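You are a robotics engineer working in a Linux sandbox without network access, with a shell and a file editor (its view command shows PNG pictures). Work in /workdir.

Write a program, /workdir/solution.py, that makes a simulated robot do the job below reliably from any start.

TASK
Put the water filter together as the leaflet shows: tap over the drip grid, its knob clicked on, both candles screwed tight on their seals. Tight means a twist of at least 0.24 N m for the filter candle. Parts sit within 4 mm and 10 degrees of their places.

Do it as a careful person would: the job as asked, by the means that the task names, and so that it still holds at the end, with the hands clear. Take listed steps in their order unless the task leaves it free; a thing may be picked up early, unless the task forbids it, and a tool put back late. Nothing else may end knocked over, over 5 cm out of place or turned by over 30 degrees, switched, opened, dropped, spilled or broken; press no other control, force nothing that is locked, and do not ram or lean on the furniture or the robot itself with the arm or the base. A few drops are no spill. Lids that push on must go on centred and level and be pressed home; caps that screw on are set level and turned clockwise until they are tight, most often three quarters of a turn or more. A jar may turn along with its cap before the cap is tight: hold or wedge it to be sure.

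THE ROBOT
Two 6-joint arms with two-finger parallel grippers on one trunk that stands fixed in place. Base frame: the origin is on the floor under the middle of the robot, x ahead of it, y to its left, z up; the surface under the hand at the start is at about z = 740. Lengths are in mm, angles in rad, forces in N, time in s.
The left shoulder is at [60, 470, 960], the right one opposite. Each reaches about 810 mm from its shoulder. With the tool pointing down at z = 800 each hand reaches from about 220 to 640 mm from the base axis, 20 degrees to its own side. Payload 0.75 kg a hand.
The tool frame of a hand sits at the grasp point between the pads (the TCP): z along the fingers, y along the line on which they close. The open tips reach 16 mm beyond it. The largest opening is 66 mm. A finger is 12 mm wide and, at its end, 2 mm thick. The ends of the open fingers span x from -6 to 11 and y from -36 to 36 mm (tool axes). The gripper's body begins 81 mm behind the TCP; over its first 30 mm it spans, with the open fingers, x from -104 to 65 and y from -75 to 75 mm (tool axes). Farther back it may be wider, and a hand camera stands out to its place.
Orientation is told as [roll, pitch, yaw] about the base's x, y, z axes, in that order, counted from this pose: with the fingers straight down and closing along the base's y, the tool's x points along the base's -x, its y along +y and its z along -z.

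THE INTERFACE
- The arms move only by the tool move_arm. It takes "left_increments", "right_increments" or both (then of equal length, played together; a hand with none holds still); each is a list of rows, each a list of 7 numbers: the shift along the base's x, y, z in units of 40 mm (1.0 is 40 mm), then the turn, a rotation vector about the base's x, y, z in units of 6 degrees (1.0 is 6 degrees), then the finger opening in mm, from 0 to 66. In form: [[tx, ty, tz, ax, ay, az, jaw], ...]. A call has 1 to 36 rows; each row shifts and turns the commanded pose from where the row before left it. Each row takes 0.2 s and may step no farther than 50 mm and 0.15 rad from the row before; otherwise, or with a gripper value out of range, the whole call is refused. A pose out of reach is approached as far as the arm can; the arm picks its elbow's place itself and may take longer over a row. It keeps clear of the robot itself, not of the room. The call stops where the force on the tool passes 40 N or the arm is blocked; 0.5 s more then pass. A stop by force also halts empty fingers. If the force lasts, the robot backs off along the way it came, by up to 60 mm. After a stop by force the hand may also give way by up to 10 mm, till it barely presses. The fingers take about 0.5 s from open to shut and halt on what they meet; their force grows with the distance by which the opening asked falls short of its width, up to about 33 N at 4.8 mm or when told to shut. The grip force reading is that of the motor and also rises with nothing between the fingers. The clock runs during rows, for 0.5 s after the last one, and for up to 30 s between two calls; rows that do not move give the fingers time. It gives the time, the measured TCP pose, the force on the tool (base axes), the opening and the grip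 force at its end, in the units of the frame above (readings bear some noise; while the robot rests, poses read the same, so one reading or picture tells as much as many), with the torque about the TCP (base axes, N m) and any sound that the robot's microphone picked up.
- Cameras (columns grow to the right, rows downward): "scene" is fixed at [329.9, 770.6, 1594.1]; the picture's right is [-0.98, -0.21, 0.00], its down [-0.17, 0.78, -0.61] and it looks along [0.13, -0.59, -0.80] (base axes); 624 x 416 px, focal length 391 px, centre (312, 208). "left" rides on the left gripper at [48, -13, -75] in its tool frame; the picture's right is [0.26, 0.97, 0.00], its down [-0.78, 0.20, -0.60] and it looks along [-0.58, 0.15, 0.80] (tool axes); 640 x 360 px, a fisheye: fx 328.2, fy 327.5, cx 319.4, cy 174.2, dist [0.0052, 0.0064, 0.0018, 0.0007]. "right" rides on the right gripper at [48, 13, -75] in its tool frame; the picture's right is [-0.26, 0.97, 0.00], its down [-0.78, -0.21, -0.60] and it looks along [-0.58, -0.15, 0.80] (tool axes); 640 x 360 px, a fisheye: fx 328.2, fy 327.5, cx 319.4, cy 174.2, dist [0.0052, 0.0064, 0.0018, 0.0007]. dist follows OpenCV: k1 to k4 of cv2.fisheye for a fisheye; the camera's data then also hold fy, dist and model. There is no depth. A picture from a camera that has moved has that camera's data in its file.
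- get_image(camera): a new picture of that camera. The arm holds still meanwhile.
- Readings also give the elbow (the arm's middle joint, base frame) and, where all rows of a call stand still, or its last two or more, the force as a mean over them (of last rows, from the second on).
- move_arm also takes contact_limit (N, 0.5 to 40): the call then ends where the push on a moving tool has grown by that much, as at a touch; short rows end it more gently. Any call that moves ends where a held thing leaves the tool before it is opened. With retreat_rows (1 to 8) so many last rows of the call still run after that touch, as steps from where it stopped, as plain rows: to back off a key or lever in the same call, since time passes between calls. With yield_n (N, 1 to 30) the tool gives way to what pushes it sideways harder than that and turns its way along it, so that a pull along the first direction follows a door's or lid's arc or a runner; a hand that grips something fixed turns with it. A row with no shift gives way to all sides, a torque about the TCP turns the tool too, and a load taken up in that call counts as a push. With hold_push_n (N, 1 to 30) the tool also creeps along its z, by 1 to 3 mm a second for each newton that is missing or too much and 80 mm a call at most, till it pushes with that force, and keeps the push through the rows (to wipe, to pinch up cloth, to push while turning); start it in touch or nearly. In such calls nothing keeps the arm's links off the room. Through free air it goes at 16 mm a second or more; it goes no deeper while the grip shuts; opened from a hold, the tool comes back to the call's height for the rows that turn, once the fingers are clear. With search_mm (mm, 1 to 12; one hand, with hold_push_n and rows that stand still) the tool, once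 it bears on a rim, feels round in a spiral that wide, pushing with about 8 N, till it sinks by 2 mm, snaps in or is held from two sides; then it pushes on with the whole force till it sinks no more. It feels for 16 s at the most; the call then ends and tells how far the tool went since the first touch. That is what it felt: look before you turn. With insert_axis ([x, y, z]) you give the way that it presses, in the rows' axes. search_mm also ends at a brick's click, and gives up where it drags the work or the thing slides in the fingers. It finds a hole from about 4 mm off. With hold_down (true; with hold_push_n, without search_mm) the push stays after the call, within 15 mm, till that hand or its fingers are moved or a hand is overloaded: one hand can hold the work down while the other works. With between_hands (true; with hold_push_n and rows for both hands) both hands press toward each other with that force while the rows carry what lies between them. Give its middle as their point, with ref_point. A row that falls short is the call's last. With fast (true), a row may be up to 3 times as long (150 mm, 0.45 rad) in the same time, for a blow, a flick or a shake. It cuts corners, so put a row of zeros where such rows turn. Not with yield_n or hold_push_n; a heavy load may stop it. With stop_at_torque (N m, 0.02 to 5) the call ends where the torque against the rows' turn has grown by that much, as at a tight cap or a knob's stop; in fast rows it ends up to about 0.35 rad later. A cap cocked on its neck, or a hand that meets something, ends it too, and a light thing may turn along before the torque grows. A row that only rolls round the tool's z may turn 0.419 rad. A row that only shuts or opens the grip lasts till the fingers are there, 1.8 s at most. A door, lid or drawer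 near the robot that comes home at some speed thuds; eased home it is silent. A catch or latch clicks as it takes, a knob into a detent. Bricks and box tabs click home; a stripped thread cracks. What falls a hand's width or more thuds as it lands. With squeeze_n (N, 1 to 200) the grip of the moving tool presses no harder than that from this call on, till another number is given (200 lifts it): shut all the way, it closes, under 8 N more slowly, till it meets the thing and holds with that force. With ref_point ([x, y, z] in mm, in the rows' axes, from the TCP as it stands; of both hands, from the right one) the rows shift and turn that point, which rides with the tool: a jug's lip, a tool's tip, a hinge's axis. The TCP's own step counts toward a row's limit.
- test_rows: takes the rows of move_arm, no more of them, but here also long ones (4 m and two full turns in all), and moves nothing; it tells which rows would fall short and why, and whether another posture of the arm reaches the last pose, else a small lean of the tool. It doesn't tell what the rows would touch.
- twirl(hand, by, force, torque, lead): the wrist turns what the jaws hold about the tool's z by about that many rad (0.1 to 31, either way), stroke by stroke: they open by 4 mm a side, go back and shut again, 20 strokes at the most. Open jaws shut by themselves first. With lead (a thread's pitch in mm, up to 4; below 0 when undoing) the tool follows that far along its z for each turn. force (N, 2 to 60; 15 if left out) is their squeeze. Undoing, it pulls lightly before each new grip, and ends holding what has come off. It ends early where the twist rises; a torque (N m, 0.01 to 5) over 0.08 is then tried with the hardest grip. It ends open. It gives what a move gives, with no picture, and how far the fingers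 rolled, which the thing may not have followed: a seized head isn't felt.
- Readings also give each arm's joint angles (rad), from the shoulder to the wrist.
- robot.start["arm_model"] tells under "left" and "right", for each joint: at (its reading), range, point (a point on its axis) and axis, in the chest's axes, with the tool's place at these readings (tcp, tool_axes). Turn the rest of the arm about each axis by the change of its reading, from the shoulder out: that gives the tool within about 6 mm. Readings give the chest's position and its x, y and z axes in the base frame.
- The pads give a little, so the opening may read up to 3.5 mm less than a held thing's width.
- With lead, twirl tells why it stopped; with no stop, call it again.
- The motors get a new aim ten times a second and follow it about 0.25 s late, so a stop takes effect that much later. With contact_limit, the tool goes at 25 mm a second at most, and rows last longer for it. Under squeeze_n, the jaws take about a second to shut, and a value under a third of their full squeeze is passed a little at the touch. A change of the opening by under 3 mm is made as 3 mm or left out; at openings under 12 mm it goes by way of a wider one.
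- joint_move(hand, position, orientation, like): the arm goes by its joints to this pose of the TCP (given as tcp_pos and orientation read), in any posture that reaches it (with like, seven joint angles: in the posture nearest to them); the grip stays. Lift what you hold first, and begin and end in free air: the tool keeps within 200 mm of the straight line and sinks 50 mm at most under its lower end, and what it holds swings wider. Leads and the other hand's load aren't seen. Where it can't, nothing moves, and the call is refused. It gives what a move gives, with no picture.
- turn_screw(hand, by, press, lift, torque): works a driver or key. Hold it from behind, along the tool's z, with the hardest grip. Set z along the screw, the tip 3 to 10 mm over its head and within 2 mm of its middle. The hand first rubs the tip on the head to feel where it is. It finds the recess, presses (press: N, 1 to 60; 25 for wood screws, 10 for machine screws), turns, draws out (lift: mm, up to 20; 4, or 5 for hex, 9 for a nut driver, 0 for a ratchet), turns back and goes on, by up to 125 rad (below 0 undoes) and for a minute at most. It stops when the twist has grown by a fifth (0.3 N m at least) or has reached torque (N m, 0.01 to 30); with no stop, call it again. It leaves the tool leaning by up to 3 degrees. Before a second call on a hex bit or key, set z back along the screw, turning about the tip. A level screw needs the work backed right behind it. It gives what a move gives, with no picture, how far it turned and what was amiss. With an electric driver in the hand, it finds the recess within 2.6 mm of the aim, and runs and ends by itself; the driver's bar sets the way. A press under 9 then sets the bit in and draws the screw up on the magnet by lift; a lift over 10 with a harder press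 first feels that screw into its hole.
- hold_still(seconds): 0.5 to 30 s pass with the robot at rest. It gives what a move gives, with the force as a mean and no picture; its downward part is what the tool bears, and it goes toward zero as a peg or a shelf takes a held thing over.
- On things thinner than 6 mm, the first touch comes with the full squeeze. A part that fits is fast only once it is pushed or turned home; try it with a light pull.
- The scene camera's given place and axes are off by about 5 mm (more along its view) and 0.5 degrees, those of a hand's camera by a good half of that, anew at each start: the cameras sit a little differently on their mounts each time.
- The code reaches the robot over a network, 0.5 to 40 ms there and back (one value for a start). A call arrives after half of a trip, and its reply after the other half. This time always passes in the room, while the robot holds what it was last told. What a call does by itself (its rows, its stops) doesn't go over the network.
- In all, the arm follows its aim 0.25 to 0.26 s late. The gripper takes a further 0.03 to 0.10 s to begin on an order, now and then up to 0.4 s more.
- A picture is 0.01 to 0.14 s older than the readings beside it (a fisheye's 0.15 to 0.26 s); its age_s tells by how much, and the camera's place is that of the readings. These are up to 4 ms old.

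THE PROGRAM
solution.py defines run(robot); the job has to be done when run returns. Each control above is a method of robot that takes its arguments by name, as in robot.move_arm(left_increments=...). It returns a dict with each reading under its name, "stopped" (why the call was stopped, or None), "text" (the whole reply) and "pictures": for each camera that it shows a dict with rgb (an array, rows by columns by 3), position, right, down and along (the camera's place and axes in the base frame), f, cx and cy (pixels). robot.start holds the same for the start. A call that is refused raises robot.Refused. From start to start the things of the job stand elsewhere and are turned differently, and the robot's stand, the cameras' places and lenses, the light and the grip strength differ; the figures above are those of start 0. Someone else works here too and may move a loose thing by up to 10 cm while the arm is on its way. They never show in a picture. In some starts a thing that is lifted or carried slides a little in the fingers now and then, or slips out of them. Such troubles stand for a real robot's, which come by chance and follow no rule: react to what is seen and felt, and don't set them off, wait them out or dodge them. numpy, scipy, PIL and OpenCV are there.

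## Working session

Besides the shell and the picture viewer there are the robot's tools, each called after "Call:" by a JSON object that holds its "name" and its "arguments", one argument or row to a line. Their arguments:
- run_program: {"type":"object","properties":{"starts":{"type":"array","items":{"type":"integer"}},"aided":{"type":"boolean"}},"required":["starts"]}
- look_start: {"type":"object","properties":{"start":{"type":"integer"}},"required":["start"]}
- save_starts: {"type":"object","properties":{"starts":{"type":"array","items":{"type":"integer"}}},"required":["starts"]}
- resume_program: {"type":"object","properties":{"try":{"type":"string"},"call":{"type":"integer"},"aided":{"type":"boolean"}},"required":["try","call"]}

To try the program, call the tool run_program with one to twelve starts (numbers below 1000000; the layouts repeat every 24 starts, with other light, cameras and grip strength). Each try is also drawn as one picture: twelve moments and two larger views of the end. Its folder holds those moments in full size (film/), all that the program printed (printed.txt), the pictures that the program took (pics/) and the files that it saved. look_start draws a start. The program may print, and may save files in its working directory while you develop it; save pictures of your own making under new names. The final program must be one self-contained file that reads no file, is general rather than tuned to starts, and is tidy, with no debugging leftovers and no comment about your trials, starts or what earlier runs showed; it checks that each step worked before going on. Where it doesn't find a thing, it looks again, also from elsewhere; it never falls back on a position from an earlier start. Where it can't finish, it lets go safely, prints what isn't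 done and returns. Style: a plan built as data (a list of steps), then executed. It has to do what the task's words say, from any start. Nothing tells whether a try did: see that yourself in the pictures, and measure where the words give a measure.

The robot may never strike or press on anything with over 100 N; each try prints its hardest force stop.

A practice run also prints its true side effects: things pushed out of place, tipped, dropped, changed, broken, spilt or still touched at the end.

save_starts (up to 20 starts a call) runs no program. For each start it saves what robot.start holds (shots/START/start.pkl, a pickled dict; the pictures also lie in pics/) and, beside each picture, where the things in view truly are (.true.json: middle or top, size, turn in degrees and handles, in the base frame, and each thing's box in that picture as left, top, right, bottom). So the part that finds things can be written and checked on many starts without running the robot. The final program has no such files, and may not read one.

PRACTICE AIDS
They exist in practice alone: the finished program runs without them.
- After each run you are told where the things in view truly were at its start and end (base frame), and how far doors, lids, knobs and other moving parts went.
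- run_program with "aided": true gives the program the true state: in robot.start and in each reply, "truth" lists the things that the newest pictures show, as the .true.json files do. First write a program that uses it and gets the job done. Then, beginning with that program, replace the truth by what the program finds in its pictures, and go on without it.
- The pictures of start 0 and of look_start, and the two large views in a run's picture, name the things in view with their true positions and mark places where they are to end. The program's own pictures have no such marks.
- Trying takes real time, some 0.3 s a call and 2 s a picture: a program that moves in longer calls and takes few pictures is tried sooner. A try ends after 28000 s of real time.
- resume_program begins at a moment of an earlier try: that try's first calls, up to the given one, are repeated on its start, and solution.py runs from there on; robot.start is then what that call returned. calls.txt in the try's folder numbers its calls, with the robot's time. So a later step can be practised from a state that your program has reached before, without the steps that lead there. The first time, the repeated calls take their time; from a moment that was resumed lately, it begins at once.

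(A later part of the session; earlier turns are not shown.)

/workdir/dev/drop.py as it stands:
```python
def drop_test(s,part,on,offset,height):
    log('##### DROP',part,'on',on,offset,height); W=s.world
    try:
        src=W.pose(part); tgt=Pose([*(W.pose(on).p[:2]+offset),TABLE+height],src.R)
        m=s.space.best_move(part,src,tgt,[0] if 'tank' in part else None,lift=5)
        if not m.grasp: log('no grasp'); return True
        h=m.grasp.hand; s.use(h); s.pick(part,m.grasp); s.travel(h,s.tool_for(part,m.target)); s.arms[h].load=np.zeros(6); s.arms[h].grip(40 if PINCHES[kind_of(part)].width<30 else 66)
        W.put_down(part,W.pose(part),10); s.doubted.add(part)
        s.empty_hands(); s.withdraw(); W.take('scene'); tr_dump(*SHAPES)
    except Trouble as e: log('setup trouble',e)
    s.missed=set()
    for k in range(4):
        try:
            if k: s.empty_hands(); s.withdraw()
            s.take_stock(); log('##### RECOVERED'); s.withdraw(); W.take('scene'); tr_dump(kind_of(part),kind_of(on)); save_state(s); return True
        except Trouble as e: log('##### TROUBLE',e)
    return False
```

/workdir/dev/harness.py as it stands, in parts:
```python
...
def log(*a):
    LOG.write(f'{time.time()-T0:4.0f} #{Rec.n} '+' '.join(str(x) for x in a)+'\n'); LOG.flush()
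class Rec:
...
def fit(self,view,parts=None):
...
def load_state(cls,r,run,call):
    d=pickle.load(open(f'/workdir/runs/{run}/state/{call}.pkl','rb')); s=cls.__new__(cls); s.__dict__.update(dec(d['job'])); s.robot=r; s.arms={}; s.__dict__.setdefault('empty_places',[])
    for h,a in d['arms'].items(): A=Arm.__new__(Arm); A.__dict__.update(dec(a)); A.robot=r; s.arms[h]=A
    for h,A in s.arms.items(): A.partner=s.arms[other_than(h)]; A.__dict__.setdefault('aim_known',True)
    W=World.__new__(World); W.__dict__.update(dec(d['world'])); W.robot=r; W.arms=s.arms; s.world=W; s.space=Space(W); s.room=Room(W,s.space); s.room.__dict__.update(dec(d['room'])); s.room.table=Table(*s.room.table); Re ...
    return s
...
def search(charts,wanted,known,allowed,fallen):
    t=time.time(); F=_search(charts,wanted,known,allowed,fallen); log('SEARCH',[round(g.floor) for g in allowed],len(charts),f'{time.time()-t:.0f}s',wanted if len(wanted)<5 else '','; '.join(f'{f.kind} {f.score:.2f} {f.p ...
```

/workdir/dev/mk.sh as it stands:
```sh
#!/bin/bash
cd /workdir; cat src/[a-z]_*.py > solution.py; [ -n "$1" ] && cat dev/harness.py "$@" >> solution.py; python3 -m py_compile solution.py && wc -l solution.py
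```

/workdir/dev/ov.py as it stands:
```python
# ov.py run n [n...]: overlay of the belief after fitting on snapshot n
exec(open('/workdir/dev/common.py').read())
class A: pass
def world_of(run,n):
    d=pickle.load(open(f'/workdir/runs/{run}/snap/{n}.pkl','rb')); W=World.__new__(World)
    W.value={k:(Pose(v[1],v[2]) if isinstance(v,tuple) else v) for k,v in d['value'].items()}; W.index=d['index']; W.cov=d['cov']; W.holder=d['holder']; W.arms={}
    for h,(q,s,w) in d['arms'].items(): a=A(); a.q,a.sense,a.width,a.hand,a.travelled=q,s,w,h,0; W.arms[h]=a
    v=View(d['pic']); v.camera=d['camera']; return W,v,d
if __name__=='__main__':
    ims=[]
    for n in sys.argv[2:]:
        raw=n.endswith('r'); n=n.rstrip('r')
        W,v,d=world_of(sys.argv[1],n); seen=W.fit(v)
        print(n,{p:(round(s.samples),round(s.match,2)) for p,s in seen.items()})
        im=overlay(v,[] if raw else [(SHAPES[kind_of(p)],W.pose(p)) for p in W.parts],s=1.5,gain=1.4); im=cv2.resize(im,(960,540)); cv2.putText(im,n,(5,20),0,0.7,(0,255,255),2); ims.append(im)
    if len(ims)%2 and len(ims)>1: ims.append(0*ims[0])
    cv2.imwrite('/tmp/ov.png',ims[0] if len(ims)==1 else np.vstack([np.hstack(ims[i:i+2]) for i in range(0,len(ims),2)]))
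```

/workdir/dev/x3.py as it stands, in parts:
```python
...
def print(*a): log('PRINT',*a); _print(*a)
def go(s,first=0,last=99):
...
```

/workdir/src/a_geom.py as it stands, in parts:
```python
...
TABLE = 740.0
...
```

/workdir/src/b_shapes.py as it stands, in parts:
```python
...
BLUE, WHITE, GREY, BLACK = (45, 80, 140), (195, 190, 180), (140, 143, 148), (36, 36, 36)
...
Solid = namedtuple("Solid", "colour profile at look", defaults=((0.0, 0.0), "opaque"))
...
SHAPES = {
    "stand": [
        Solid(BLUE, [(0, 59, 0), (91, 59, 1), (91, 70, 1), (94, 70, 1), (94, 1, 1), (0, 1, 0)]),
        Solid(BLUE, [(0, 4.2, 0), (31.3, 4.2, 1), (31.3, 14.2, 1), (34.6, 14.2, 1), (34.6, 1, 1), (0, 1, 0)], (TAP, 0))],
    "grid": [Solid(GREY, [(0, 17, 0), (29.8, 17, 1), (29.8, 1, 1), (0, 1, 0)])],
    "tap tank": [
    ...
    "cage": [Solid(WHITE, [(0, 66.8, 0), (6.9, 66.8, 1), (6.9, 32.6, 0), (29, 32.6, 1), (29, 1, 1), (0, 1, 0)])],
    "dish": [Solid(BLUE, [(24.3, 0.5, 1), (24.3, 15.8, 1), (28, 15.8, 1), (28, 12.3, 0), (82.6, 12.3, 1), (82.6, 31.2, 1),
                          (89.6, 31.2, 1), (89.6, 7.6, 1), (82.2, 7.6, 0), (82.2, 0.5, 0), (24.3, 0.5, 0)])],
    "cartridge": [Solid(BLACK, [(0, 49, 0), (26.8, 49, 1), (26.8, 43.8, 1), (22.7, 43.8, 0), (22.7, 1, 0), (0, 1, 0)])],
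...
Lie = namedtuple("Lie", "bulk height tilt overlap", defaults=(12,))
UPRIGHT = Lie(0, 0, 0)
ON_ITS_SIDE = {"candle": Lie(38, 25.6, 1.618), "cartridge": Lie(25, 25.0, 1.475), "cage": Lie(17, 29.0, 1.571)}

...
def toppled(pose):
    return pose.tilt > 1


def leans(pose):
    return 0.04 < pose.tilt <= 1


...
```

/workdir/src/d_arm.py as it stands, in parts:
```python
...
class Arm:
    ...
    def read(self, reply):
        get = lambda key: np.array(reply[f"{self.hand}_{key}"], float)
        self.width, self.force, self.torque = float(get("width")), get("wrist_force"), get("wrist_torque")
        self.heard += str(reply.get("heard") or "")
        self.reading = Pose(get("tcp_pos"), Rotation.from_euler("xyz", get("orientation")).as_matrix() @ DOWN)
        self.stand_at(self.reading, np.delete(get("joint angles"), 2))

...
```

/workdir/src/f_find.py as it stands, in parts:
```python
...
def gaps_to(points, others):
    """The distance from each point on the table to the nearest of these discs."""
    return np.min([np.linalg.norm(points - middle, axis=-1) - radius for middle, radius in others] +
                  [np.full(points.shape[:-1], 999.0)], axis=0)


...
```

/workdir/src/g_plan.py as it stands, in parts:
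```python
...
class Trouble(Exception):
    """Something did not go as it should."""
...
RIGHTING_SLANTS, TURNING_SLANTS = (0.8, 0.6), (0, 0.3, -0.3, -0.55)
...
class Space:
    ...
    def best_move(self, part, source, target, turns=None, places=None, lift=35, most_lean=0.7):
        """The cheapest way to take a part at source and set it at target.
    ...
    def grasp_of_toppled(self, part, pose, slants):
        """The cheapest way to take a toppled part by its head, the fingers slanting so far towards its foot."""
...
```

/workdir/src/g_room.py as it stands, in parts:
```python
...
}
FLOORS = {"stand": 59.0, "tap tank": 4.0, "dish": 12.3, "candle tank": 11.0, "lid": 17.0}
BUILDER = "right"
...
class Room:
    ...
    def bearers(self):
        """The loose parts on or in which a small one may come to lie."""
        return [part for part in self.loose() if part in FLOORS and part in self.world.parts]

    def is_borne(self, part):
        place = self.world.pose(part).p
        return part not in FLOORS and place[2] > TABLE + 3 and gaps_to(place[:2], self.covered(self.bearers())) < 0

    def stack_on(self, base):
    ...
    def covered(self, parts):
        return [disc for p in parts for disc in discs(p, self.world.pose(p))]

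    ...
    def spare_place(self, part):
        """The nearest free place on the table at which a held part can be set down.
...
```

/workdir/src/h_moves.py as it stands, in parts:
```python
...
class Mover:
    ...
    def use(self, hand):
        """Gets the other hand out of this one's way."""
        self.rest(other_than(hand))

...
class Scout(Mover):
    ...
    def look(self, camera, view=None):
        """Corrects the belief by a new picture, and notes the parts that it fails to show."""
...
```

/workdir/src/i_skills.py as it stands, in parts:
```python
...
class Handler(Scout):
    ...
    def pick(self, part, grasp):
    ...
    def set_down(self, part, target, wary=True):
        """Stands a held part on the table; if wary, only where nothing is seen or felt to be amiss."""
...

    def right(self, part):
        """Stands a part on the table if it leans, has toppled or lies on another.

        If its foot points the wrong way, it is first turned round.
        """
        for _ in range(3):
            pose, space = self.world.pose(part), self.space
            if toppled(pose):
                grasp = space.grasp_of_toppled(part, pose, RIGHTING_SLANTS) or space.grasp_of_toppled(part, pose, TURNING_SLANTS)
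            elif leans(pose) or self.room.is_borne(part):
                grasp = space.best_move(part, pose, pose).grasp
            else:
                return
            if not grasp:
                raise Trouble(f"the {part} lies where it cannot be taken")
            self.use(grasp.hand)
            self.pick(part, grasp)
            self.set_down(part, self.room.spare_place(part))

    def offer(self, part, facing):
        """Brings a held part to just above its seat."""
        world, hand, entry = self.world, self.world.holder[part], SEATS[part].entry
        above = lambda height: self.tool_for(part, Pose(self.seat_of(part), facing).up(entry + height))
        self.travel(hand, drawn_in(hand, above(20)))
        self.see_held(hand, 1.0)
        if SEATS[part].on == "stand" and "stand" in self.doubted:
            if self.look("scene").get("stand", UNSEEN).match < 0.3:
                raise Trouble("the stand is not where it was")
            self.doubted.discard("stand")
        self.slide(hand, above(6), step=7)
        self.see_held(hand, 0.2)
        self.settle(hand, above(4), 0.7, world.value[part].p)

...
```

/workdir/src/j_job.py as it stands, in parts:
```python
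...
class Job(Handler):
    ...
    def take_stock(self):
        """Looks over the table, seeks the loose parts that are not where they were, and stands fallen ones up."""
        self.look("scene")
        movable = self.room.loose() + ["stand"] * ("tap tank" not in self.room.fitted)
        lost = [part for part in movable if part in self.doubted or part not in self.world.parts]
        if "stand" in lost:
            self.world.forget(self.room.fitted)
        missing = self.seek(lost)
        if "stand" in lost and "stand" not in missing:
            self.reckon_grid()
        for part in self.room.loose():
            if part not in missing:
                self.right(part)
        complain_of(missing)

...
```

```bash
cd /workdir; cat runs/044_start3007/dev.txt | cut -c1-210 | head -90; echo; cat runs/045_start3001/dev.txt | cut -c1-200 | head -50
```

```text
Mon Dec 28 03:47:51 2026 cpus 2
   1 #387 STEP 11 put a seal on the first stud clock 
   2 #388   look126 s [-0. -0.  0.] [ 0. -0.  0.] candle tank:109/0.52/a14 m0.3 e0.4,2.1,1.3; stand:93/0.57/a12 m0.4 e0.3,1.7,1.1 y0.4; dish:66/0.65 m0.2 e-0.2,1.6,0.9; tap tank:32/0.39 m0.5 e0.1,1.4,0.8 y1.2; 
   2 #388 INSERT seal 1
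   2 #388 PICK seal 1 Grasp(hand='right', bearing=6.021385919380436, side=1, lean=0)
   7 #389   mv r 28 [ 409 -451  790] err [-3.2 -0.3 -1.9] [-1  2  6  2  1  0] F [-2  0 -1] w 52.0  
   9 #390   look127 right [-0.6  0.5 -0.6] [-0.  3.  1.] seal 1:121/0.07 m0.0 e3.2,-22.2,-13.5 t0.0/7; stand:21/0.47 m0.3 e0.1,1.8,1.1 y0.4
   9 #390   look128 right [-0.   0.1 -0.1] [ 0. -0. -0.] seal 1:119/0.07 m0.0 e3.2,-22.2,-13.5 t0.0/7; stand:21/0.46 m0.2 e-0.1,1.8,1.1 y0.4
   9 #390 PRINT Trouble in 'put a seal on the first stud': the seal 1 is not where it was
   9 #390 EMPTY_HANDS
  14 #394   mv r 9 [ 407 -451  859] err [1.1 0.  0.6] [ 0  2 -5 -1  4  3] F [ 2  0 -3] w 62.0  
  18 #395   mv r 22 [ 329 -471 1011] err [-0.   1.3  1.2] [ 7 -5  1 -4 -2  8] F [-2 -1 -1] w 62.0  
  20 #397   look129 s [-0.  0.  0.] [ 0. -0.  0.] candle tank:109/0.50/a13 m0.1 e0.4,2.1,1.2; stand:93/0.54/a11 m0.2 e-0.0,1.7,1.1 y0.4; dish:67/0.67 m0.1 e-0.1,1.6,0.9; tap tank:30/0.40 m0.2 e0.1,1.4,0.8 y1.2;
  20 #397 SEEK ['seal 1']
  20 #397    TRUE rubber seal [322.0, 82.0, 744.0] 78.0 0 [740.0, 749.0]
  20 #397    TRUE rubber seal [408.0, -431.0, 758.0] 64.0 7 [752.0, 765.0]
  22 #398   mv r 7 [ 273 -452  993] err [ 0.4 -0.6 -0.1] [-2  2 -1 -1  0 -2] F [6 0 4] w 66.0  
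  24 #399   look130 right [ 0.   0.2 -0.1] [0. 1. 2.] stand:120/0.56/a37 m0.2 e0.1,1.8,1.1 y0.5; grid:30/0.70 m0.4 e-0.5,0.9,0.9; tap tank:7/0.66/a11 m0.2 e0.3,1.6,0.8 y0.7
  26 #400   look131 s [-0.  0.  0.] [ 0. -0.  0.] candle tank:109/0.51/a12 m0.0 e0.4,2.2,1.2; stand:93/0.55/a11 m0.1 e0.2,1.7,1.1 y0.5; dish:67/0.66 m0.1 e-0.0,1.6,0.9; tap tank:31/0.41 m0.1 e0.3,1.5,0.8 y0.8; 
  27 #400 SEARCH [0, 17] 2 1s ['seal'] seal 0.65 [ 407. -431.] -0.00 a0 tilt 0.00
  27 #400 PICK seal 1 Grasp(hand='right', bearing=5.497787143782138, side=1, lean=0)
  31 #401   mv r 19 [ 408 -430  808] err [-1.5 -0.2 -0.8] [ 0  0  4 -1  0 -3] F [-7  0 -1] w 52.0  
  35 #402   look132 right [-0.6 -0.1 -0. ] [-1.  1.  3.] seal 1:131/0.73 m3.2 e0.6,1.1,0.9 t5.3/7
  38 #403   look133 s [-0.  0.  0.] [ 0. -0. -0.] stand:93/0.54/a11 m0.1 e0.1,1.5,1.1 y0.4; dish:57/0.70 m0.1 e-0.1,1.6,0.9; tap tank:31/0.40 m0.0 e0.3,1.5,0.8 y0.8; cage:21/0.48 m0.0 e0.1,2.2,0.5; knob:13/0.75
  40 #404   mv r 4 [ 409 -430  785] err [-0.5 -0.4 -0.7] [ 0  4 -5 -5  9  5] F [ 2  0 -1] w 52.0  
  41 #405   mv r 3 [ 409 -430  773] err [-0.  -0.4 -0.2] [ 0  0  1 -2 -2  2] F [ 3  0 -1] w 52.0  
  45 #407   mv r 4 [ 410 -430  796] err [2.9 0.6 0.5] [  1   5 -10   1   4   5] F [ 9  1 -2] w 32.5  
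  48 #408   look134 right [0.3 0.3 0.5] [-0. -2.  3.] seal 1*:135/0.69 m1.0 e1.4,2.1,0.1 t6.1/7
  51 #408 SET_DOWN seal 1 [ 562 -187  740]
  67 #409   mv r 31 [ 563 -185  776] err [-0.1  1.8  1.5] [ 3 -1 -3  0  1  1] F [-14  -7  -2] w 32.5  
  70 #410   look135 right [-0.8 -0.  -1.3] [-1.  4.  0.] seal 1*:136/0.73 m0.4 e0.1,2.1,-2.6 t0.9/3; stand:14/0.48 m0.1 e0.1,1.6,1.1 y0.4
  72 #411   look136 s [-0.  0.  0.] [ 0. -0.  0.] stand:93/0.55/a11 m0.1 e0.1,1.5,1.1 y0.4; candle tank:61/0.54/a12 m0.0 e0.4,2.1,1.2; dish:54/0.63 m0.0 e-0.0,1.6,0.9; tap tank:25/0.45 m0.1 e0.3,1.4,0.8 y0.8; c
  75 #412   mv r 4 [ 564 -184  761] err [3.2 1.7 2.8] [ -3  -1  -7   8  -6 -10] F [-3 -1  4] w 32.5 push 
  78 #414   mv r 6 [ 567 -181  809] err [-0.7  0.2 -5.1] [-1  8  2  5 -6  0] F [ 8  4 -3] w 41.5  
  81 #415   look137 right [-0.  -0.3  0.3] [-0.  0.  1.] seal 1:120/0.79 m0.6 e-0.8,2.0,-0.0; stand:17/0.28 m0.1 e0.2,1.6,1.1 y0.4
  81 #415 STUDY candle tank right
  88 #416   mv r 28 [ 309 -178 1152] err [ 1.4  0.9 -0.3] [-2  3 -2  1 -4 -2] F [ 8  9 10] w 65.5  
  90 #417   look138 right [ 0.1 -0.4  0.2] [-0.  0. -1.] candle tank:350/0.72/a44 m0.2 e0.3,2.0,1.0; dish:113/0.72 m0.2 e-0.2,1.6,0.8
  90 #417 INSERT seal 1
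  90 #417 PICK seal 1 Grasp(hand='right', bearing=5.759586531581287, side=1, lean=0.13)
  95 #418   mv r 25 [ 565 -183  791] err [ 0.3 -0.4  4.3] [-1 -9  3  1  3  1] F [-7 -4 -1] w 52.5  
  97 #419   look139 right [-0.2 -0.6 -0.9] [-2.  2. -0.] seal 1:131/0.78 m0.5 e-1.0,1.6,-0.0; stand:24/0.57 m0.2 e0.1,1.8,1.1 y0.4
  99 #420   look140 s [-0.  0.  0.] [ 0. -0. -0.] stand:93/0.55/a11 m0.1 e0.1,1.7,1.1 y0.4; candle tank:72/0.52/a12 m0.0 e0.3,2.0,1.1; dish:52/0.68 m0.0 e-0.2,1.6,0.9; tap tank:28/0.42 m0.1 e0.3,1.5,0.8 y0.8; c
 101 #421   mv r 4 [ 565 -184  772] err [ 0.2  0.3 -0.5] [-1  2 -2  3  0  0] F [ 9  5 -1] w 52.5  
 102 #422   mv r 3 [ 565 -184  760] err [-0.2 -0.1  0.4] [ 0 -1  0  1  2  2] F [-11  -7  -1] w 52.5  
 106 #424   mv r 4 [ 565 -183  783] err [ 0.1 -0.2 -3.9] [ 0  8 -1  0 -5 -1] F [ 8  5 -3] w 32.2  
 108 #425   look141 right [ 0.  -0.2  0.1] [-0.  0.  0.] seal 1*:129/0.71 m1.4 e1.0,2.1,-1.1 t0.7/1; stand:25/0.50 m0.0 e0.1,1.7,1.1 y0.4
 119 #427   mv r 34 [ 382  -87 1020] err [-1.   1.2 -1.3] [ 2  1  3  3 -4  0] F [-4 -2 -5] w 32.5  
 122 #428   look142 right [ 0.5 -0.4  0.4] [ 0. -2. -1.] seal 1*:130/0.66 m0.6 e0.7,2.2,-1.4 t1.0/0; candle tank:126/0.67/a28 m0.3 e0.1,1.8,1.0; dish:54/0.81 m0.0 e-0.2,1.6,0.8
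 124 #429   mv r 3 [ 382  -87 1005] err [ 1.4 -0.2  1.5] [ -2   3 -10  -1   8  -2] F [ 0  0 -2] w 32.5  
 127 #430   look143 right [-0.3  0.1  0.1] [-0.  1. -0.] seal 1*:131/0.67 m0.1 e0.6,1.8,-1.6 t0.2/1; candle tank:90/0.68/a17 m0.1 e0.1,1.7,1.1; dish:48/0.73 m0.1 e-0.1,1.6,0.8
 128 #431   mv r 1 [ 382  -87 1003] err [-1.1 -0.3 -1.2] [ 3 -1  5 -4 -1 -2] F [-2 -3 -4] w 32.5  
 129 #432   mv r 1 [ 382  -87 1004] err [-0.1  1.1  0.6] [ 0 -1  0  4 -4 -1] F [10 10  5] w 32.5  
 131 #433   mv r 1 [ 382  -87 1004] err [ 0.1 -0.3 -0.4] [ 0 -1  3 -1 -3 -1] F [ 2  0 -3] w 32.5  
 131 #433 offered [ 0.3 34. ]
 131 #433 LOWER seal 1 [[ 0.97 -0.26  0.  ]
 [ 0.26  0.97  0.  ]
 [ 0.    0.    1.  ]]
 134 #434   mv r 6 [382 -87 983] err [-0.6 -0.6 -3.1] [ 0  1  9  0 -6  0] F [-10 -11  -3] w 33.5 push 
 134 #434 lowered [ 0.9 10.9]
 134 #434 LEAVE seal 1
 137 #436   mv r 5 [ 382  -86 1008] err [0.5 0.3 2.7] [ 0 -1 -8  0  5 -2] F [7 9 6] w 41.5  
 139 #438   mv r 1 [ 382  -86 1005] err [-0.3 -0.7 -3.6] [ -1  -1  13   1 -10  -1] F [-2 -2 -5] w 22.5  
 139 #439   mv r 1 [ 382  -86 1006] err [-0.6 -0.8  0.2] [ 0 -2  2  1  3 -1] F [ 3  1 -1] w 22.5  
 142 #440   mv r 9 [382 -86 973] err [-0.8 -0.6 -0.1] [-1 -5  8  3 -5  0] F [-7 -9  3] w 22.5 push 
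 145 #441   mv r 10 [ 382  -87 1053] err [-0.5  0.9  3.2] [  0   0 -10   4   6  -6] F [2 1 1] w 22.5  
 145 #441 STUDY seal 1 right
 147 #442   look144 right [ 0.  -0.1  0.2] [ 0. -0. -0.] candle tank:169/0.68/a22 m0.5 e0.1,2.3,1.1; seal 1:76/0.73 m0.8 e-0.4,1.5,0.2; dish:73/0.84 m0.4 e0.1,2.0,0.8
 147 #442 FAULT seal 1 0.26 [ 1.2 -0.6] tilt 0.006 yaw -162.3
 147 #442    TRUE candle tank [381.0, -135.0, 983.0] -93.0 0 [935.0, 1031.0]
 147 #442    TRUE rubber seal [322.0, 82.0, 744.0] 78.0 0 [740.0, 749.0]
 147 #442    TRUE rubber seal [383.0, -93.0, 951.0] 79.0 0 [947.0, 956.0]
 147 #442 === STATE 442 before step 12
 149 #443    TRUE filter stand [346.0, -131.0, 776.0] -93.0 0 [740.0, 812.0]
 149 #443    TRUE drip grid [252.0, -126.0, 755.0] 78.0 0 [746.0, 764.0]
 149 #443    TRUE tap tank [355.0, -132.0, 861.0] -92.0 0 [802.0, 920.0]
 149 #443    TRUE stone cage [381.0, -134.0, 848.0] 84.0 0 [814.0, 882.0]
 149 #443    TRUE middle dish [381.0, -134.0, 928.0] -62.0 0 [912.0, 944.0]
 149 #443    TRUE carbon cartridge [381.0, -134.0, 909.0] 67.0 0 [884.0, 935.0]
 149 #443    TRUE candle tank [381.0, -135.0, 983.0] -93.0 0 [935.0, 1031.0]
 149 #443    TRUE filter lid [437.0, -356.0, 762.0] 105.0 0 [740.0, 785.0]
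 149 #443    TRUE rubber seal [322.0, 82.0, 744.0] 78.0 0 [740.0, 749.0]
 149 #443    TRUE rubber seal [383.0, -93.0, 951.0] 79.0 0 [947.0, 956.0]
 149 #443    TRUE tap knob [253.0, -128.0, 859.0] 146.0 0 [850.0, 868.0]
 149 #443    TRUE filter candle [556.0, -256.0, 776.0] 96.0 0 [740.0, 812.0]
 149 #443    TRUE filter candle [642.0, -311.0, 776.0] 91.0 0 [740.0, 812.0]

Mon Dec 28 03:51:19 2026 cpus 2
   0 #18 STEP 1 lay the drip grid in the tray clock 
   2 #19   look11 s [ 1.   1.4 -0.8] [-1.  1.  1.] tap tank:148/0.53/a17 m1.9 e3.3,0.7,0.0 y0.3; stand:125/0.64/a24 m1.7 e2.2,-0.7,0.0 y-0.5; candle tank:88/0.64/a15 m2.2 e2.4,-1.7,-0.0; dish:88/0.50 
   2 #19 INSERT grid
   4 #20   mv r 9 [ 328 -465 1009] err [-0.1  0.4 -2.8] [ 2  7  3  0 -2  2] F [ 0  0 -3] w 66.0  
   4 #21 PICK grid Grasp(hand='left', bearing=3.926990816987241, side=1, lean=0.13)
  10 #23   mv l 35 [380  78 798] err [-1.2 -1.1 -0. ] [ 4  0 -1 -2  1  2] F [-5  4 -2] w 66.0  
  12 #24   look12 left [-0.7 -0.7 -0.6] [-2. -1. -0.] grid:118/0.77 m0.7 e1.1,-0.2,0.0; stand:83/0.69/a32 m0.4 e2.5,-1.0,0.1 y-0.4; candle 1:63/0.76 m1.7 e1.1,-0.0,-0.0; candle tank:17/0.83/a14 m0.5 e
  14 #25   look13 s [ 0.5  0.  -0.8] [-1.  0. -0.] stand:125/0.65/a26 m0.1 e2.4,-0.9,0.0 y-0.4
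  15 #26   mv l 4 [380  81 777] err [-0.1  0.2  0.9] [ 0 -1 -2  0  5  1] F [-7  8 -1] w 66.0  
  16 #27   mv l 3 [379  80 765] err [-0.4  0.1 -0.2] [ 0  1 -1  3  3 -4] F [-6  6 -2] w 66.0  
  19 #29   mv l 4 [379  80 788] err [ 1.3 -0.2 -1.7] [-1  6 -5 -2  0 -2] F [ 7 -8 -3] w 58.6  
  21 #30   look14 left [-0.1 -0.1  0.3] [-1.  0.  1.] grid*:143/0.71 m0.9 e1.6,-0.3,0.0; stand:62/0.73/a22 m0.1 e2.4,-1.0,0.1 y-0.4
  26 #31   mv l 24 [500 103 800] err [1.6 0.2 2.7] [-2 -6  3  0 -5 -1] F [-6  6 -1] w 58.6  
  28 #32   look15 left [-0.3  0.5 -0.3] [1. 1. 0.] stand:261/0.52/a38 m0.1 e2.5,-1.1,0.0 y-0.4; grid*:170/0.77 m0.4 e0.9,1.1,0.2
  30 #33   mv l 4 [500 102 785] err [0.5 0.5 1.7] [-2 -5  4  1 -2 -4] F [-1  2  0] w 58.6  
  32 #34   look16 left [-0.3  0.4 -0.4] [ 1.  1. -0.] stand:225/0.48/a55 m0.0 e2.6,-1.1,0.0 y-0.4; grid*:167/0.78 m0.1 e0.9,1.1,0.0
  33 #35   mv l 1 [501 101 784] err [ 0.4 -0.2 -0.4] [-1  3 -5  3  2 -4] F [ 6 -5  0] w 58.6  
  33 #35 offered [ 0.7 12.6]
  33 #35 LOWER grid [[ 0.97 -0.26  0.  ]
 [ 0.26  0.97  0.  ]
 [ 0.    0.    1.  ]]
  40 #36   mv l 26 [500 102 771] err [-0.2  0.3  0.9] [ 1 -3  4 -3 -1  1] F [ 17 -15  -3] w 58.6 push 
  40 #36 lowered [0.4 1.9]
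  40 #36 LEAVE grid
  44 #38   mv l 7 [502 103 819] err [-1.2  0.9 -3.9] [ 0  7 -1  1  4  4] F [-4  4 -3] w 66.0  
  44 #38 STUDY grid left
  46 #39   look17 left [ 0.4 -0.3  0.6] [-3. -3. -1.] stand:369/0.49/a47 m1.4 e1.2,-0.0,0.1 y-0.7; grid:125/0.78 m3.1 e1.6,0.1,-0.4
  46 #39 FAULT grid 0.19 [ 0.9 -0.3] tilt 0.005 yaw -153.3
  46 #39    TRUE filter stand [590.0, 80.0, 776.0] -101.0 0 [740.0, 812.0]
  46 #39    TRUE drip grid [498.0, 100.0, 755.0] 114.0 0 [746.0, 764.0]
  46 #39 === STATE 39 before step 2
  47 #40    TRUE filter stand [590.0, 80.0, 776.0] -101.0 0 [740.0, 812.0]
  47 #40    TRUE drip grid [498.0, 100.0, 755.0] 114.0 0 [746.0, 764.0]
  47 #40    TRUE tap tank [661.0, 337.0, 799.0] -90.0 0 [740.0, 858.0]
  47 #40    TRUE stone cage [466.0, 295.0, 774.0] 76.0 0 [740.0, 808.0]
  47 #40    TRUE middle dish [425.0, 451.0, 756.0] 100.0 0 [740.0, 772.0]
  47 #40    TRUE carbon cartridge [652.0, 508.0, 765.0] 91.0 0 [740.0, 791.0]
  47 #40    TRUE candle tank [662.0, -147.0, 788.0] -92.0 0 [740.0, 836.0]
  47 #40    TRUE filter lid [411.0, -269.0, 762.0] 95.0 0 [740.0, 785.0]
  47 #40    TRUE rubber seal [348.0, -5.0, 744.0] 79.0 0 [740.0, 749.0]
  47 #40    TRUE rubber seal [405.0, -94.0, 744.0] 98.0 0 [740.0, 749.0]
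  47 #40    TRUE tap knob [394.0, 232.0, 749.0] 60.0 0 [740.0, 757.0]
  47 #40    TRUE filter candle [495.0, -107.0, 776.0] 76.0 0 [740.0, 812.0]
  47 #40    TRUE filter candle [628.0, -295.0, 776.0] 90.0 0 [740.0, 812.0]
```

```bash
cd /workdir; cat > dev/r.py <<'E'
def run(robot):
    s=load_state(Job,Rec(robot),'045_start3001',39)
    try:
        for a in (('knob','dish',[-50,-10],45),('candle 1','lid',[45,25],40),('cage','dish',[-30,-42],45),('seal 1','lid',[-25,20],50),('seal 2','candle tank',[-40,0],110)):
            if not drop_test(s,*a): break
    except Exception: log(traceback.format_exc())
E
dev/mk.sh dev/x3.py dev/drop.py dev/r.py
```

```text
2502 solution.py
```

Call:
{"name": "resume_program", "arguments": {
  "try": "045_start3001",
  "call": 39,
  "aided": true
}}

```text
start 3001: the program ran to its end; ended at 383 s after 148 calls; force stops 0; side effects: none; picture: runs/046_start3001/film.png
truly, at the start (base frame, mm): filter stand middle [590.0, 81.0, 776.0], turned -102.0 degrees; drip grid middle [378.0, 78.0, 749.0], turned 99.0 degrees; tap tank middle [661.0, 337.0, 799.0], turned -90.0 degrees; stone cage middle [466.0, 295.0, 774.0], turned 76.0 degrees; middle dish middle [425.0, 451.0, 756.0], turned 100.0 degrees; carbon cartridge middle [652.0, 508.0, 765.0], turned 91.0 degrees; candle tank middle [662.0, -147.0, 788.0], turned -92.0 degrees; filter lid middle [411.0, -269.0, 762.0], turned 95.0 degrees; rubber seal middle [348.0, -5.0, 744.0], turned 79.0 degrees; rubber seal middle [405.0, -94.0, 744.0], turned 98.0 degrees; tap knob middle [394.0, 232.0, 749.0], turned 60.0 degrees; filter candle middle [495.0, -107.0, 776.0], turned 76.0 degrees; filter candle middle [628.0, -295.0, 776.0], turned 90.0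 degrees
truly, at the end (base frame, mm): filter stand middle [590.0, 80.0, 776.0], turned -101.0 degrees; drip grid middle [498.0, 100.0, 755.0], turned 114.0 degrees; tap tank middle [661.0, 337.0, 799.0], turned -90.0 degrees; stone cage middle [394.0, 405.0, 784.0], turned 76.0 degrees; middle dish middle [425.0, 450.0, 756.0], turned 99.0 degrees; carbon cartridge middle [652.0, 508.0, 765.0], turned 91.0 degrees; candle tank middle [662.0, -147.0, 788.0], turned -92.0 degrees; filter lid middle [412.0, -269.0, 762.0], turned 95.0 degrees; rubber seal middle [351.0, -10.0, 744.0], turned 80.0 degrees; rubber seal middle [626.0, -148.0, 756.0], turned 135.0 degrees; tap knob middle [397.0, 226.0, 749.0], turned 59.0 degrees; filter candle middle [500.0, -7.0, 776.0], turned 66.0 degrees; filter candle middle [628.0, -295.0, 776.0], turned 90.0 degrees
```

```bash
cd /workdir; grep -v " mv \| look" runs/046_start3001/dev.txt | cut -c1-210 | grep -v "TRUE \(filter stand\|drip\|tap tank\|carbon\)" | head -120
```

```text
Mon Dec 28 03:52:40 2026 cpus 2
  29 #39 ##### DROP knob on dish [-50, -10] 45
  29 #39 PICK knob Grasp(hand='left', bearing=4.4505895925855405, side=1, lean=0)
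  48 #49 EMPTY_HANDS
  57 #56    TRUE stone cage [466.0, 295.0, 774.0] 76.0 0 [740.0, 808.0]
  57 #56    TRUE middle dish [425.0, 451.0, 756.0] 100.0 0 [740.0, 772.0]
  57 #56    TRUE candle tank [662.0, -147.0, 788.0] -92.0 0 [740.0, 836.0]
  57 #56    TRUE filter lid [411.0, -269.0, 762.0] 95.0 0 [740.0, 785.0]
  57 #56    TRUE rubber seal [348.0, -5.0, 744.0] 79.0 0 [740.0, 749.0]
  57 #56    TRUE rubber seal [405.0, -94.0, 744.0] 98.0 0 [740.0, 749.0]
  57 #56    TRUE tap knob [375.0, 440.0, 753.0] 60.0 0 [744.0, 762.0]
  57 #56    TRUE filter candle [495.0, -107.0, 776.0] 76.0 0 [740.0, 812.0]
  57 #56    TRUE filter candle [628.0, -295.0, 776.0] 90.0 0 [740.0, 812.0]
  58 #57 SEEK ['knob']
  58 #57    TRUE tap knob [375.0, 440.0, 753.0] 60.0 0 [744.0, 762.0]
  66 #60 SEARCH [0, 4, 12, 11, 17] 2 1s ['knob'] knob 0.53 [373. 440.] -0.00 a0 tilt 0.00
  66 #60 PICK knob Grasp(hand='left', bearing=4.71238898038469, side=1, lean=-0.13)
  83 #69 SET_DOWN knob [396 226 740]
  99 #76 ##### RECOVERED
 105 #79    TRUE middle dish [425.0, 451.0, 756.0] 100.0 0 [740.0, 772.0]
 105 #79    TRUE tap knob [397.0, 226.0, 749.0] 59.0 0 [740.0, 757.0]
 105 #79 === STATE 79 
 105 #79 ##### DROP candle 1 on lid [45, 25] 40
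 105 #79 PICK candle 1 Grasp(hand='right', bearing=5.235987755982989, side=1, lean=0.13)
 110 #81 setup trouble the candle 1 is not where it was
 112 #82 SEEK ['candle 1']
 112 #82    TRUE filter candle [500.0, -7.0, 776.0] 66.0 0 [740.0, 812.0]
 112 #82    TRUE filter candle [628.0, -295.0, 776.0] 90.0 0 [740.0, 812.0]
 121 #85 SEARCH [0] 2 2s ['candle'] candle 0.71 [502.  -8.] -0.00 a0 tilt 0.00
 121 #85 ##### RECOVERED
 127 #88    TRUE filter lid [411.0, -269.0, 762.0] 95.0 0 [740.0, 785.0]
 127 #88    TRUE filter candle [500.0, -7.0, 776.0] 66.0 0 [740.0, 812.0]
 127 #88    TRUE filter candle [628.0, -295.0, 776.0] 90.0 0 [740.0, 812.0]
 127 #88 === STATE 88 
 127 #88 ##### DROP cage on dish [-30, -42] 45
 127 #88 PICK cage Grasp(hand='left', bearing=4.4505895925855405, side=1, lean=0)
 152 #98 EMPTY_HANDS
 162 #105    TRUE stone cage [394.0, 405.0, 784.0] 76.0 14 [743.0, 826.0]
 162 #105    TRUE middle dish [425.0, 450.0, 756.0] 99.0 0 [740.0, 772.0]
 162 #105    TRUE candle tank [662.0, -147.0, 788.0] -92.0 0 [740.0, 836.0]
 162 #105    TRUE filter lid [411.0, -269.0, 762.0] 95.0 0 [740.0, 785.0]
 162 #105    TRUE rubber seal [348.0, -5.0, 744.0] 79.0 0 [740.0, 749.0]
 162 #105    TRUE rubber seal [405.0, -94.0, 744.0] 98.0 0 [740.0, 749.0]
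 162 #105    TRUE tap knob [397.0, 226.0, 749.0] 59.0 0 [740.0, 757.0]
 162 #105    TRUE filter candle [500.0, -7.0, 776.0] 66.0 0 [740.0, 812.0]
 162 #105    TRUE filter candle [628.0, -295.0, 776.0] 90.0 0 [740.0, 812.0]
 165 #106 ##### RECOVERED
 167 #107    TRUE stone cage [394.0, 405.0, 784.0] 76.0 14 [743.0, 826.0]
 167 #107    TRUE middle dish [425.0, 450.0, 756.0] 99.0 0 [740.0, 772.0]
 167 #107 === STATE 107 
 167 #107 ##### DROP seal 1 on lid [-25, 20] 50
 167 #107 PICK seal 1 Grasp(hand='right', bearing=5.497787143782138, side=1, lean=0)
 193 #117 EMPTY_HANDS
 202 #124    TRUE stone cage [394.0, 405.0, 784.0] 76.0 14 [743.0, 826.0]
 202 #124    TRUE middle dish [425.0, 450.0, 756.0] 99.0 0 [740.0, 772.0]
 202 #124    TRUE candle tank [662.0, -147.0, 788.0] -92.0 0 [740.0, 836.0]
 202 #124    TRUE filter lid [411.0, -269.0, 762.0] 95.0 0 [740.0, 785.0]
 202 #124    TRUE rubber seal [383.0, -251.0, 764.0] 80.0 7 [757.0, 771.0]
 202 #124    TRUE rubber seal [405.0, -94.0, 744.0] 98.0 0 [740.0, 749.0]
 202 #124    TRUE tap knob [397.0, 226.0, 749.0] 59.0 0 [740.0, 757.0]
 202 #124    TRUE filter candle [500.0, -7.0, 776.0] 66.0 0 [740.0, 812.0]
 202 #124    TRUE filter candle [628.0, -295.0, 776.0] 90.0 0 [740.0, 812.0]
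 204 #125 SEEK ['seal 1']
 204 #125    TRUE rubber seal [383.0, -251.0, 764.0] 80.0 7 [757.0, 771.0]
 204 #125    TRUE rubber seal [405.0, -94.0, 744.0] 98.0 0 [740.0, 749.0]
 211 #128 SEARCH [0, 4, 12, 11, 17] 2 1s ['seal'] seal 0.60 [ 386. -250.] 0.00 a0 tilt 0.00
 212 #128 ##### TROUBLE the seal 1 lies where it cannot be taken
 212 #128 EMPTY_HANDS
 222 #135 PICK seal 1 Grasp(hand='right', bearing=4.1887902047863905, side=1, lean=0)
 237 #143 SET_DOWN seal 1 [355 -10 740]
 255 #150 ##### RECOVERED
 262 #153    TRUE filter lid [412.0, -269.0, 762.0] 95.0 0 [740.0, 785.0]
 262 #153    TRUE rubber seal [351.0, -10.0, 744.0] 80.0 0 [740.0, 749.0]
 262 #153    TRUE rubber seal [405.0, -94.0, 744.0] 98.0 0 [740.0, 749.0]
 262 #153 === STATE 153 
 262 #153 ##### DROP seal 2 on candle tank [-40, 0] 110
 262 #153 PICK seal 2 Grasp(hand='right', bearing=4.71238898038469, side=1, lean=0.39)
 287 #163    TEXT move_arm heard: thud
 287 #163 EMPTY_HANDS
 299 #170    TRUE stone cage [394.0, 405.0, 784.0] 76.0 14 [743.0, 826.0]
 299 #170    TRUE middle dish [425.0, 450.0, 756.0] 99.0 0 [740.0, 772.0]
 299 #170    TRUE candle tank [662.0, -147.0, 788.0] -92.0 0 [740.0, 836.0]
 299 #170    TRUE filter lid [412.0, -269.0, 762.0] 95.0 0 [740.0, 785.0]
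 299 #170    TRUE rubber seal [351.0, -10.0, 744.0] 80.0 0 [740.0, 749.0]
 299 #170    TRUE rubber seal [626.0, -148.0, 756.0] 135.0 0 [752.0, 761.0]
 299 #170    TRUE tap knob [397.0, 226.0, 749.0] 59.0 0 [740.0, 757.0]
 299 #170    TRUE filter candle [500.0, -7.0, 776.0] 66.0 0 [740.0, 812.0]
 299 #170    TRUE filter candle [628.0, -295.0, 776.0] 90.0 0 [740.0, 812.0]
 301 #171 SEEK ['seal 2']
 301 #171    TRUE rubber seal [351.0, -10.0, 744.0] 80.0 0 [740.0, 749.0]
 301 #171    TRUE rubber seal [626.0, -148.0, 756.0] 135.0 0 [752.0, 761.0]
 310 #174 SEARCH [0, 4, 12, 11, 17] 2 2s ['seal'] seal 0.61 [ 627. -149.] -0.00 a0 tilt 0.00
 310 #174 ##### TROUBLE the seal 2 lies where it cannot be taken
 310 #174 EMPTY_HANDS
 321 #181 ##### TROUBLE the seal 2 lies where it cannot be taken
 321 #181 EMPTY_HANDS
 325 #184 ##### TROUBLE the seal 2 lies where it cannot be taken
 325 #184 EMPTY_HANDS
 329 #187 ##### TROUBLE the seal 2 lies where it cannot be taken
```

```bash
cd /workdir; python - <<'E'
def sub(f,a,b):
    s=open(f).read(); assert s.count(a)==1,(f,a,s.count(a)); open(f,'w').write(s.replace(a,b))
sub('src/b_shapes.py','''(28, 15.8, 1), (28, 12.3, 0), (82.6, 12.3, 1), (82.6, 31.2, 1),
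                          (89.6, 31.2, 1), (89.6, 7.6, 1), (82.2, 7.6, 0), (82.2, 0.5, 0), (24.3, 0.5, 0)])],''',
'''(28, 15.8, 1), (28, 4, 0), (79, 4, 0), (82.6, 12.3, 1),
                          (82.6, 31.2, 1), (89.6, 31.2, 1), (89.6, 7.6, 1), (82.2, 7.6, 0), (82.2, 0.5, 0),
                          (24.3, 0.5, 0)])],''')
f='src/g_room.py'
sub(f,'"dish": 12.3, "candle tank": 11.0, "lid": 17.0}','"dish": 5.0, "candle tank": 11.0, "lid": 18.5}')
sub(f,'''        place = self.world.pose(part).p
        return part not in FLOORS and place[2] > TABLE + 3 and gaps_to(place[:2], self.covered(self.bearers())) < 0
''','''        return part not in FLOORS and gaps_to(self.world.pose(part).p[:2], self.covered(self.bearers())) < 0
''')
f='src/j_job.py'
sub(f,'''        lost = [part for part in movable if part in self.doubted or part not in self.world.parts]
''','''        lost = [p for p in movable if p in self.doubted or p not in self.world.parts or self.room.is_borne(p)]
''')
f='src/i_skills.py'
s=open(f).read(); i=s.index('    def right(self, part):'); j=s.index('    def offer(')
s=s[:i]+'''    def right(self, part):
        """Stands a part on the table if it leans, has toppled or lies on another.

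        If its foot points the wrong way, it is first turned round. Out of reach in a loose vessel, it goes with that.
        """
        for _ in range(3):
            pose, space, borne = self.world.pose(part), self.space, self.room.is_borne(part)
            if toppled(pose):
                grasp = space.grasp_of_toppled(part, pose, RIGHTING_SLANTS) or space.grasp_of_toppled(part, pose, TURNING_SLANTS)
            else:
                grasp = (leans(pose) or borne) and space.best_move(part, pose, pose).grasp
            if not grasp:
                if pose.tilt > LEVEL and not borne:
                    raise Trouble(f"the {part} lies where it cannot be taken")
                return
            self.use(grasp.hand)
            self.pick(part, grasp)
            self.set_down(part, self.room.spare_place(part))

'''+s[j:]
open(f,'w').write(s)
sub('src/b_shapes.py','return 0.04 < pose.tilt <= 1','return LEVEL < pose.tilt <= 1')
sub('src/b_shapes.py','UPRIGHT = Lie(0, 0, 0)\n','UPRIGHT, LEVEL = Lie(0, 0, 0), 0.04\n')
E
grep -n "LEVEL\b" src/*.py; grep -n "def silh\|def edges\|def outline\|^def " src/c_vision.py
```

```text
src/b_shapes.py:57:UPRIGHT, LEVEL = Lie(0, 0, 0), 0.04
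src/b_shapes.py:70:    return LEVEL < pose.tilt <= 1
src/i_skills.py:140:                if pose.tilt > LEVEL and not borne:
42:def outline(shape, eye, pitch):
88:def cast(shape, eye, rays, beyond):
121:def edges_of(view, bodies, index, pitch=0.013):
149:def responses(view, e, span):
169:def peaks(view, e, span, count=3):
179:def likeliest(offsets, strengths, shift, sigma):
187:def twist_jacobian(view, q, normal):
208:def nominal_mount(side):
214:def on_fingers(points, opening):
219:def finger_hulls(opening):
223:def limb_hull(a, b, radius):
229:def blank_out(view, hulls, margin):
243:def fit_mount(view, mount, opening):
```

```bash
cd /workdir; cat dev/common.py | head -20; cat > dev/t9.py <<'E'
src=open('/workdir/dev/ov.py').read().split("if __name__")[0]; exec(src)
import re,glob
new=SHAPES['dish']; old=[Solid(BLUE, [(24.3, 0.5, 1), (24.3, 15.8, 1), (28, 15.8, 1), (28, 12.3, 0), (82.6, 12.3, 1), (82.6, 31.2, 1),(89.6, 31.2, 1), (89.6, 7.6, 1), (82.2, 7.6, 0), (82.2, 0.5, 0), (24.3, 0.5, 0)])]
rows=[]
for run in ('041_start3000','041_start3003','041_start3009'):
    for l in open(f'/workdir/runs/{run}/dev.txt'):
        m=re.search(r'look(\d+) (left|right).*dish\*?:(\d+)/',l)
        if m and int(m[3])>120:
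            r=[]
            for sh in (old,new):
                SHAPES['dish']=sh; W,v,d=world_of(run,m[1]); s=W.fit(v)['dish']; r+=[s.samples,s.match,*W.pose('dish').p]
            rows.append(r)
R=np.array(rows); print(len(R),R[:,:2].mean(0),R[:,5:7].mean(0),np.abs(R[:,2:5]-R[:,7:]).max(0),np.abs(R[:,2:5]-R[:,7:]).mean(0))
E
dev/mk.sh; OMP_NUM_THREADS=1 python dev/t9.py
```

```text
import pickle,glob,sys,os,json,time
for f in sorted(glob.glob('/workdir/src/[a-z]_*.py')): exec(compile(open(f).read(),f,'exec'))
exec(open('/workdir/dev/util.py').read())
2365 solution.py
47 [202.44   0.54] [182.19   0.59] [0.36 0.56 0.5 ] [0.02 0.04 0.01]
```

```bash
cd /workdir; cat > dev/r.py <<'E'
def run(robot):
    s=load_state(Job,Rec(robot),'045_start3001',39)
    try:
        for a in (('cage','dish',[-30,-42],45),('candle 1','lid',[45,25],40),('candle 1','lid',[40,45],40),('seal 1','lid',[-25,20],50),('seal 2','candle tank',[-40,0],110)):
            if not drop_test(s,*a): break
        else: go(s,2,13)
    except Exception: log(traceback.format_exc())
E
dev/mk.sh dev/x3.py dev/drop.py dev/r.py
```

```text
2503 solution.py
```

Call:
{"name": "resume_program", "arguments": {
  "try": "045_start3001",
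  "call": 39,
  "aided": true
}}

```text
start 3001: the program ran to its end; ended at 1367 s after 569 calls; force stops 0; side effects: none; picture: runs/047_start3001/film.png
truly, at the start (base frame, mm): filter stand middle [590.0, 81.0, 776.0], turned -102.0 degrees; drip grid middle [378.0, 78.0, 749.0], turned 99.0 degrees; tap tank middle [661.0, 337.0, 799.0], turned -90.0 degrees; stone cage middle [466.0, 295.0, 774.0], turned 76.0 degrees; middle dish middle [425.0, 451.0, 756.0], turned 100.0 degrees; carbon cartridge middle [652.0, 508.0, 765.0], turned 91.0 degrees; candle tank middle [662.0, -147.0, 788.0], turned -92.0 degrees; filter lid middle [411.0, -269.0, 762.0], turned 95.0 degrees; rubber seal middle [348.0, -5.0, 744.0], turned 79.0 degrees; rubber seal middle [405.0, -94.0, 744.0], turned 98.0 degrees; tap knob middle [394.0, 232.0, 749.0], turned 60.0 degrees; filter candle middle [495.0, -107.0, 776.0], turned 76.0 degrees; filter candle middle [628.0, -295.0, 776.0], turned 90.0 degrees
truly, at the end (base frame, mm): filter stand middle [339.0, -129.0, 776.0], turned -94.0 degrees; drip grid middle [244.0, -123.0, 755.0], turned 116.0 degrees; tap tank middle [347.0, -131.0, 861.0], turned -93.0 degrees; stone cage middle [373.0, -132.0, 848.0], turned 41.0 degrees; middle dish middle [372.0, -133.0, 928.0], turned -50.0 degrees; carbon cartridge middle [372.0, -133.0, 909.0], turned 84.0 degrees; candle tank middle [373.0, -133.0, 983.0], turned -94.0 degrees; filter lid middle [425.0, -357.0, 762.0], turned 93.0 degrees; rubber seal middle [376.0, -90.0, 951.0], turned 159.0 degrees; rubber seal middle [370.0, -175.0, 951.0], turned 159.0 degrees; tap knob middle [245.0, -125.0, 859.0], turned 105.0 degrees; filter candle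 middle [514.0, -495.0, 776.0], turned 12.0 degrees; filter candle middle [628.0, -295.0, 776.0], turned 90.0 degrees
Trouble in 'draw the stand within reach of both hands': the seal 2 is not where it was
Trouble in 'draw the stand within reach of both hands': the lid is not where it was
Trouble in 'draw the stand within reach of both hands': the right hand was stopped in row 7 (right hand): the held thing left the tool; the commanded pose is now the measured one
```

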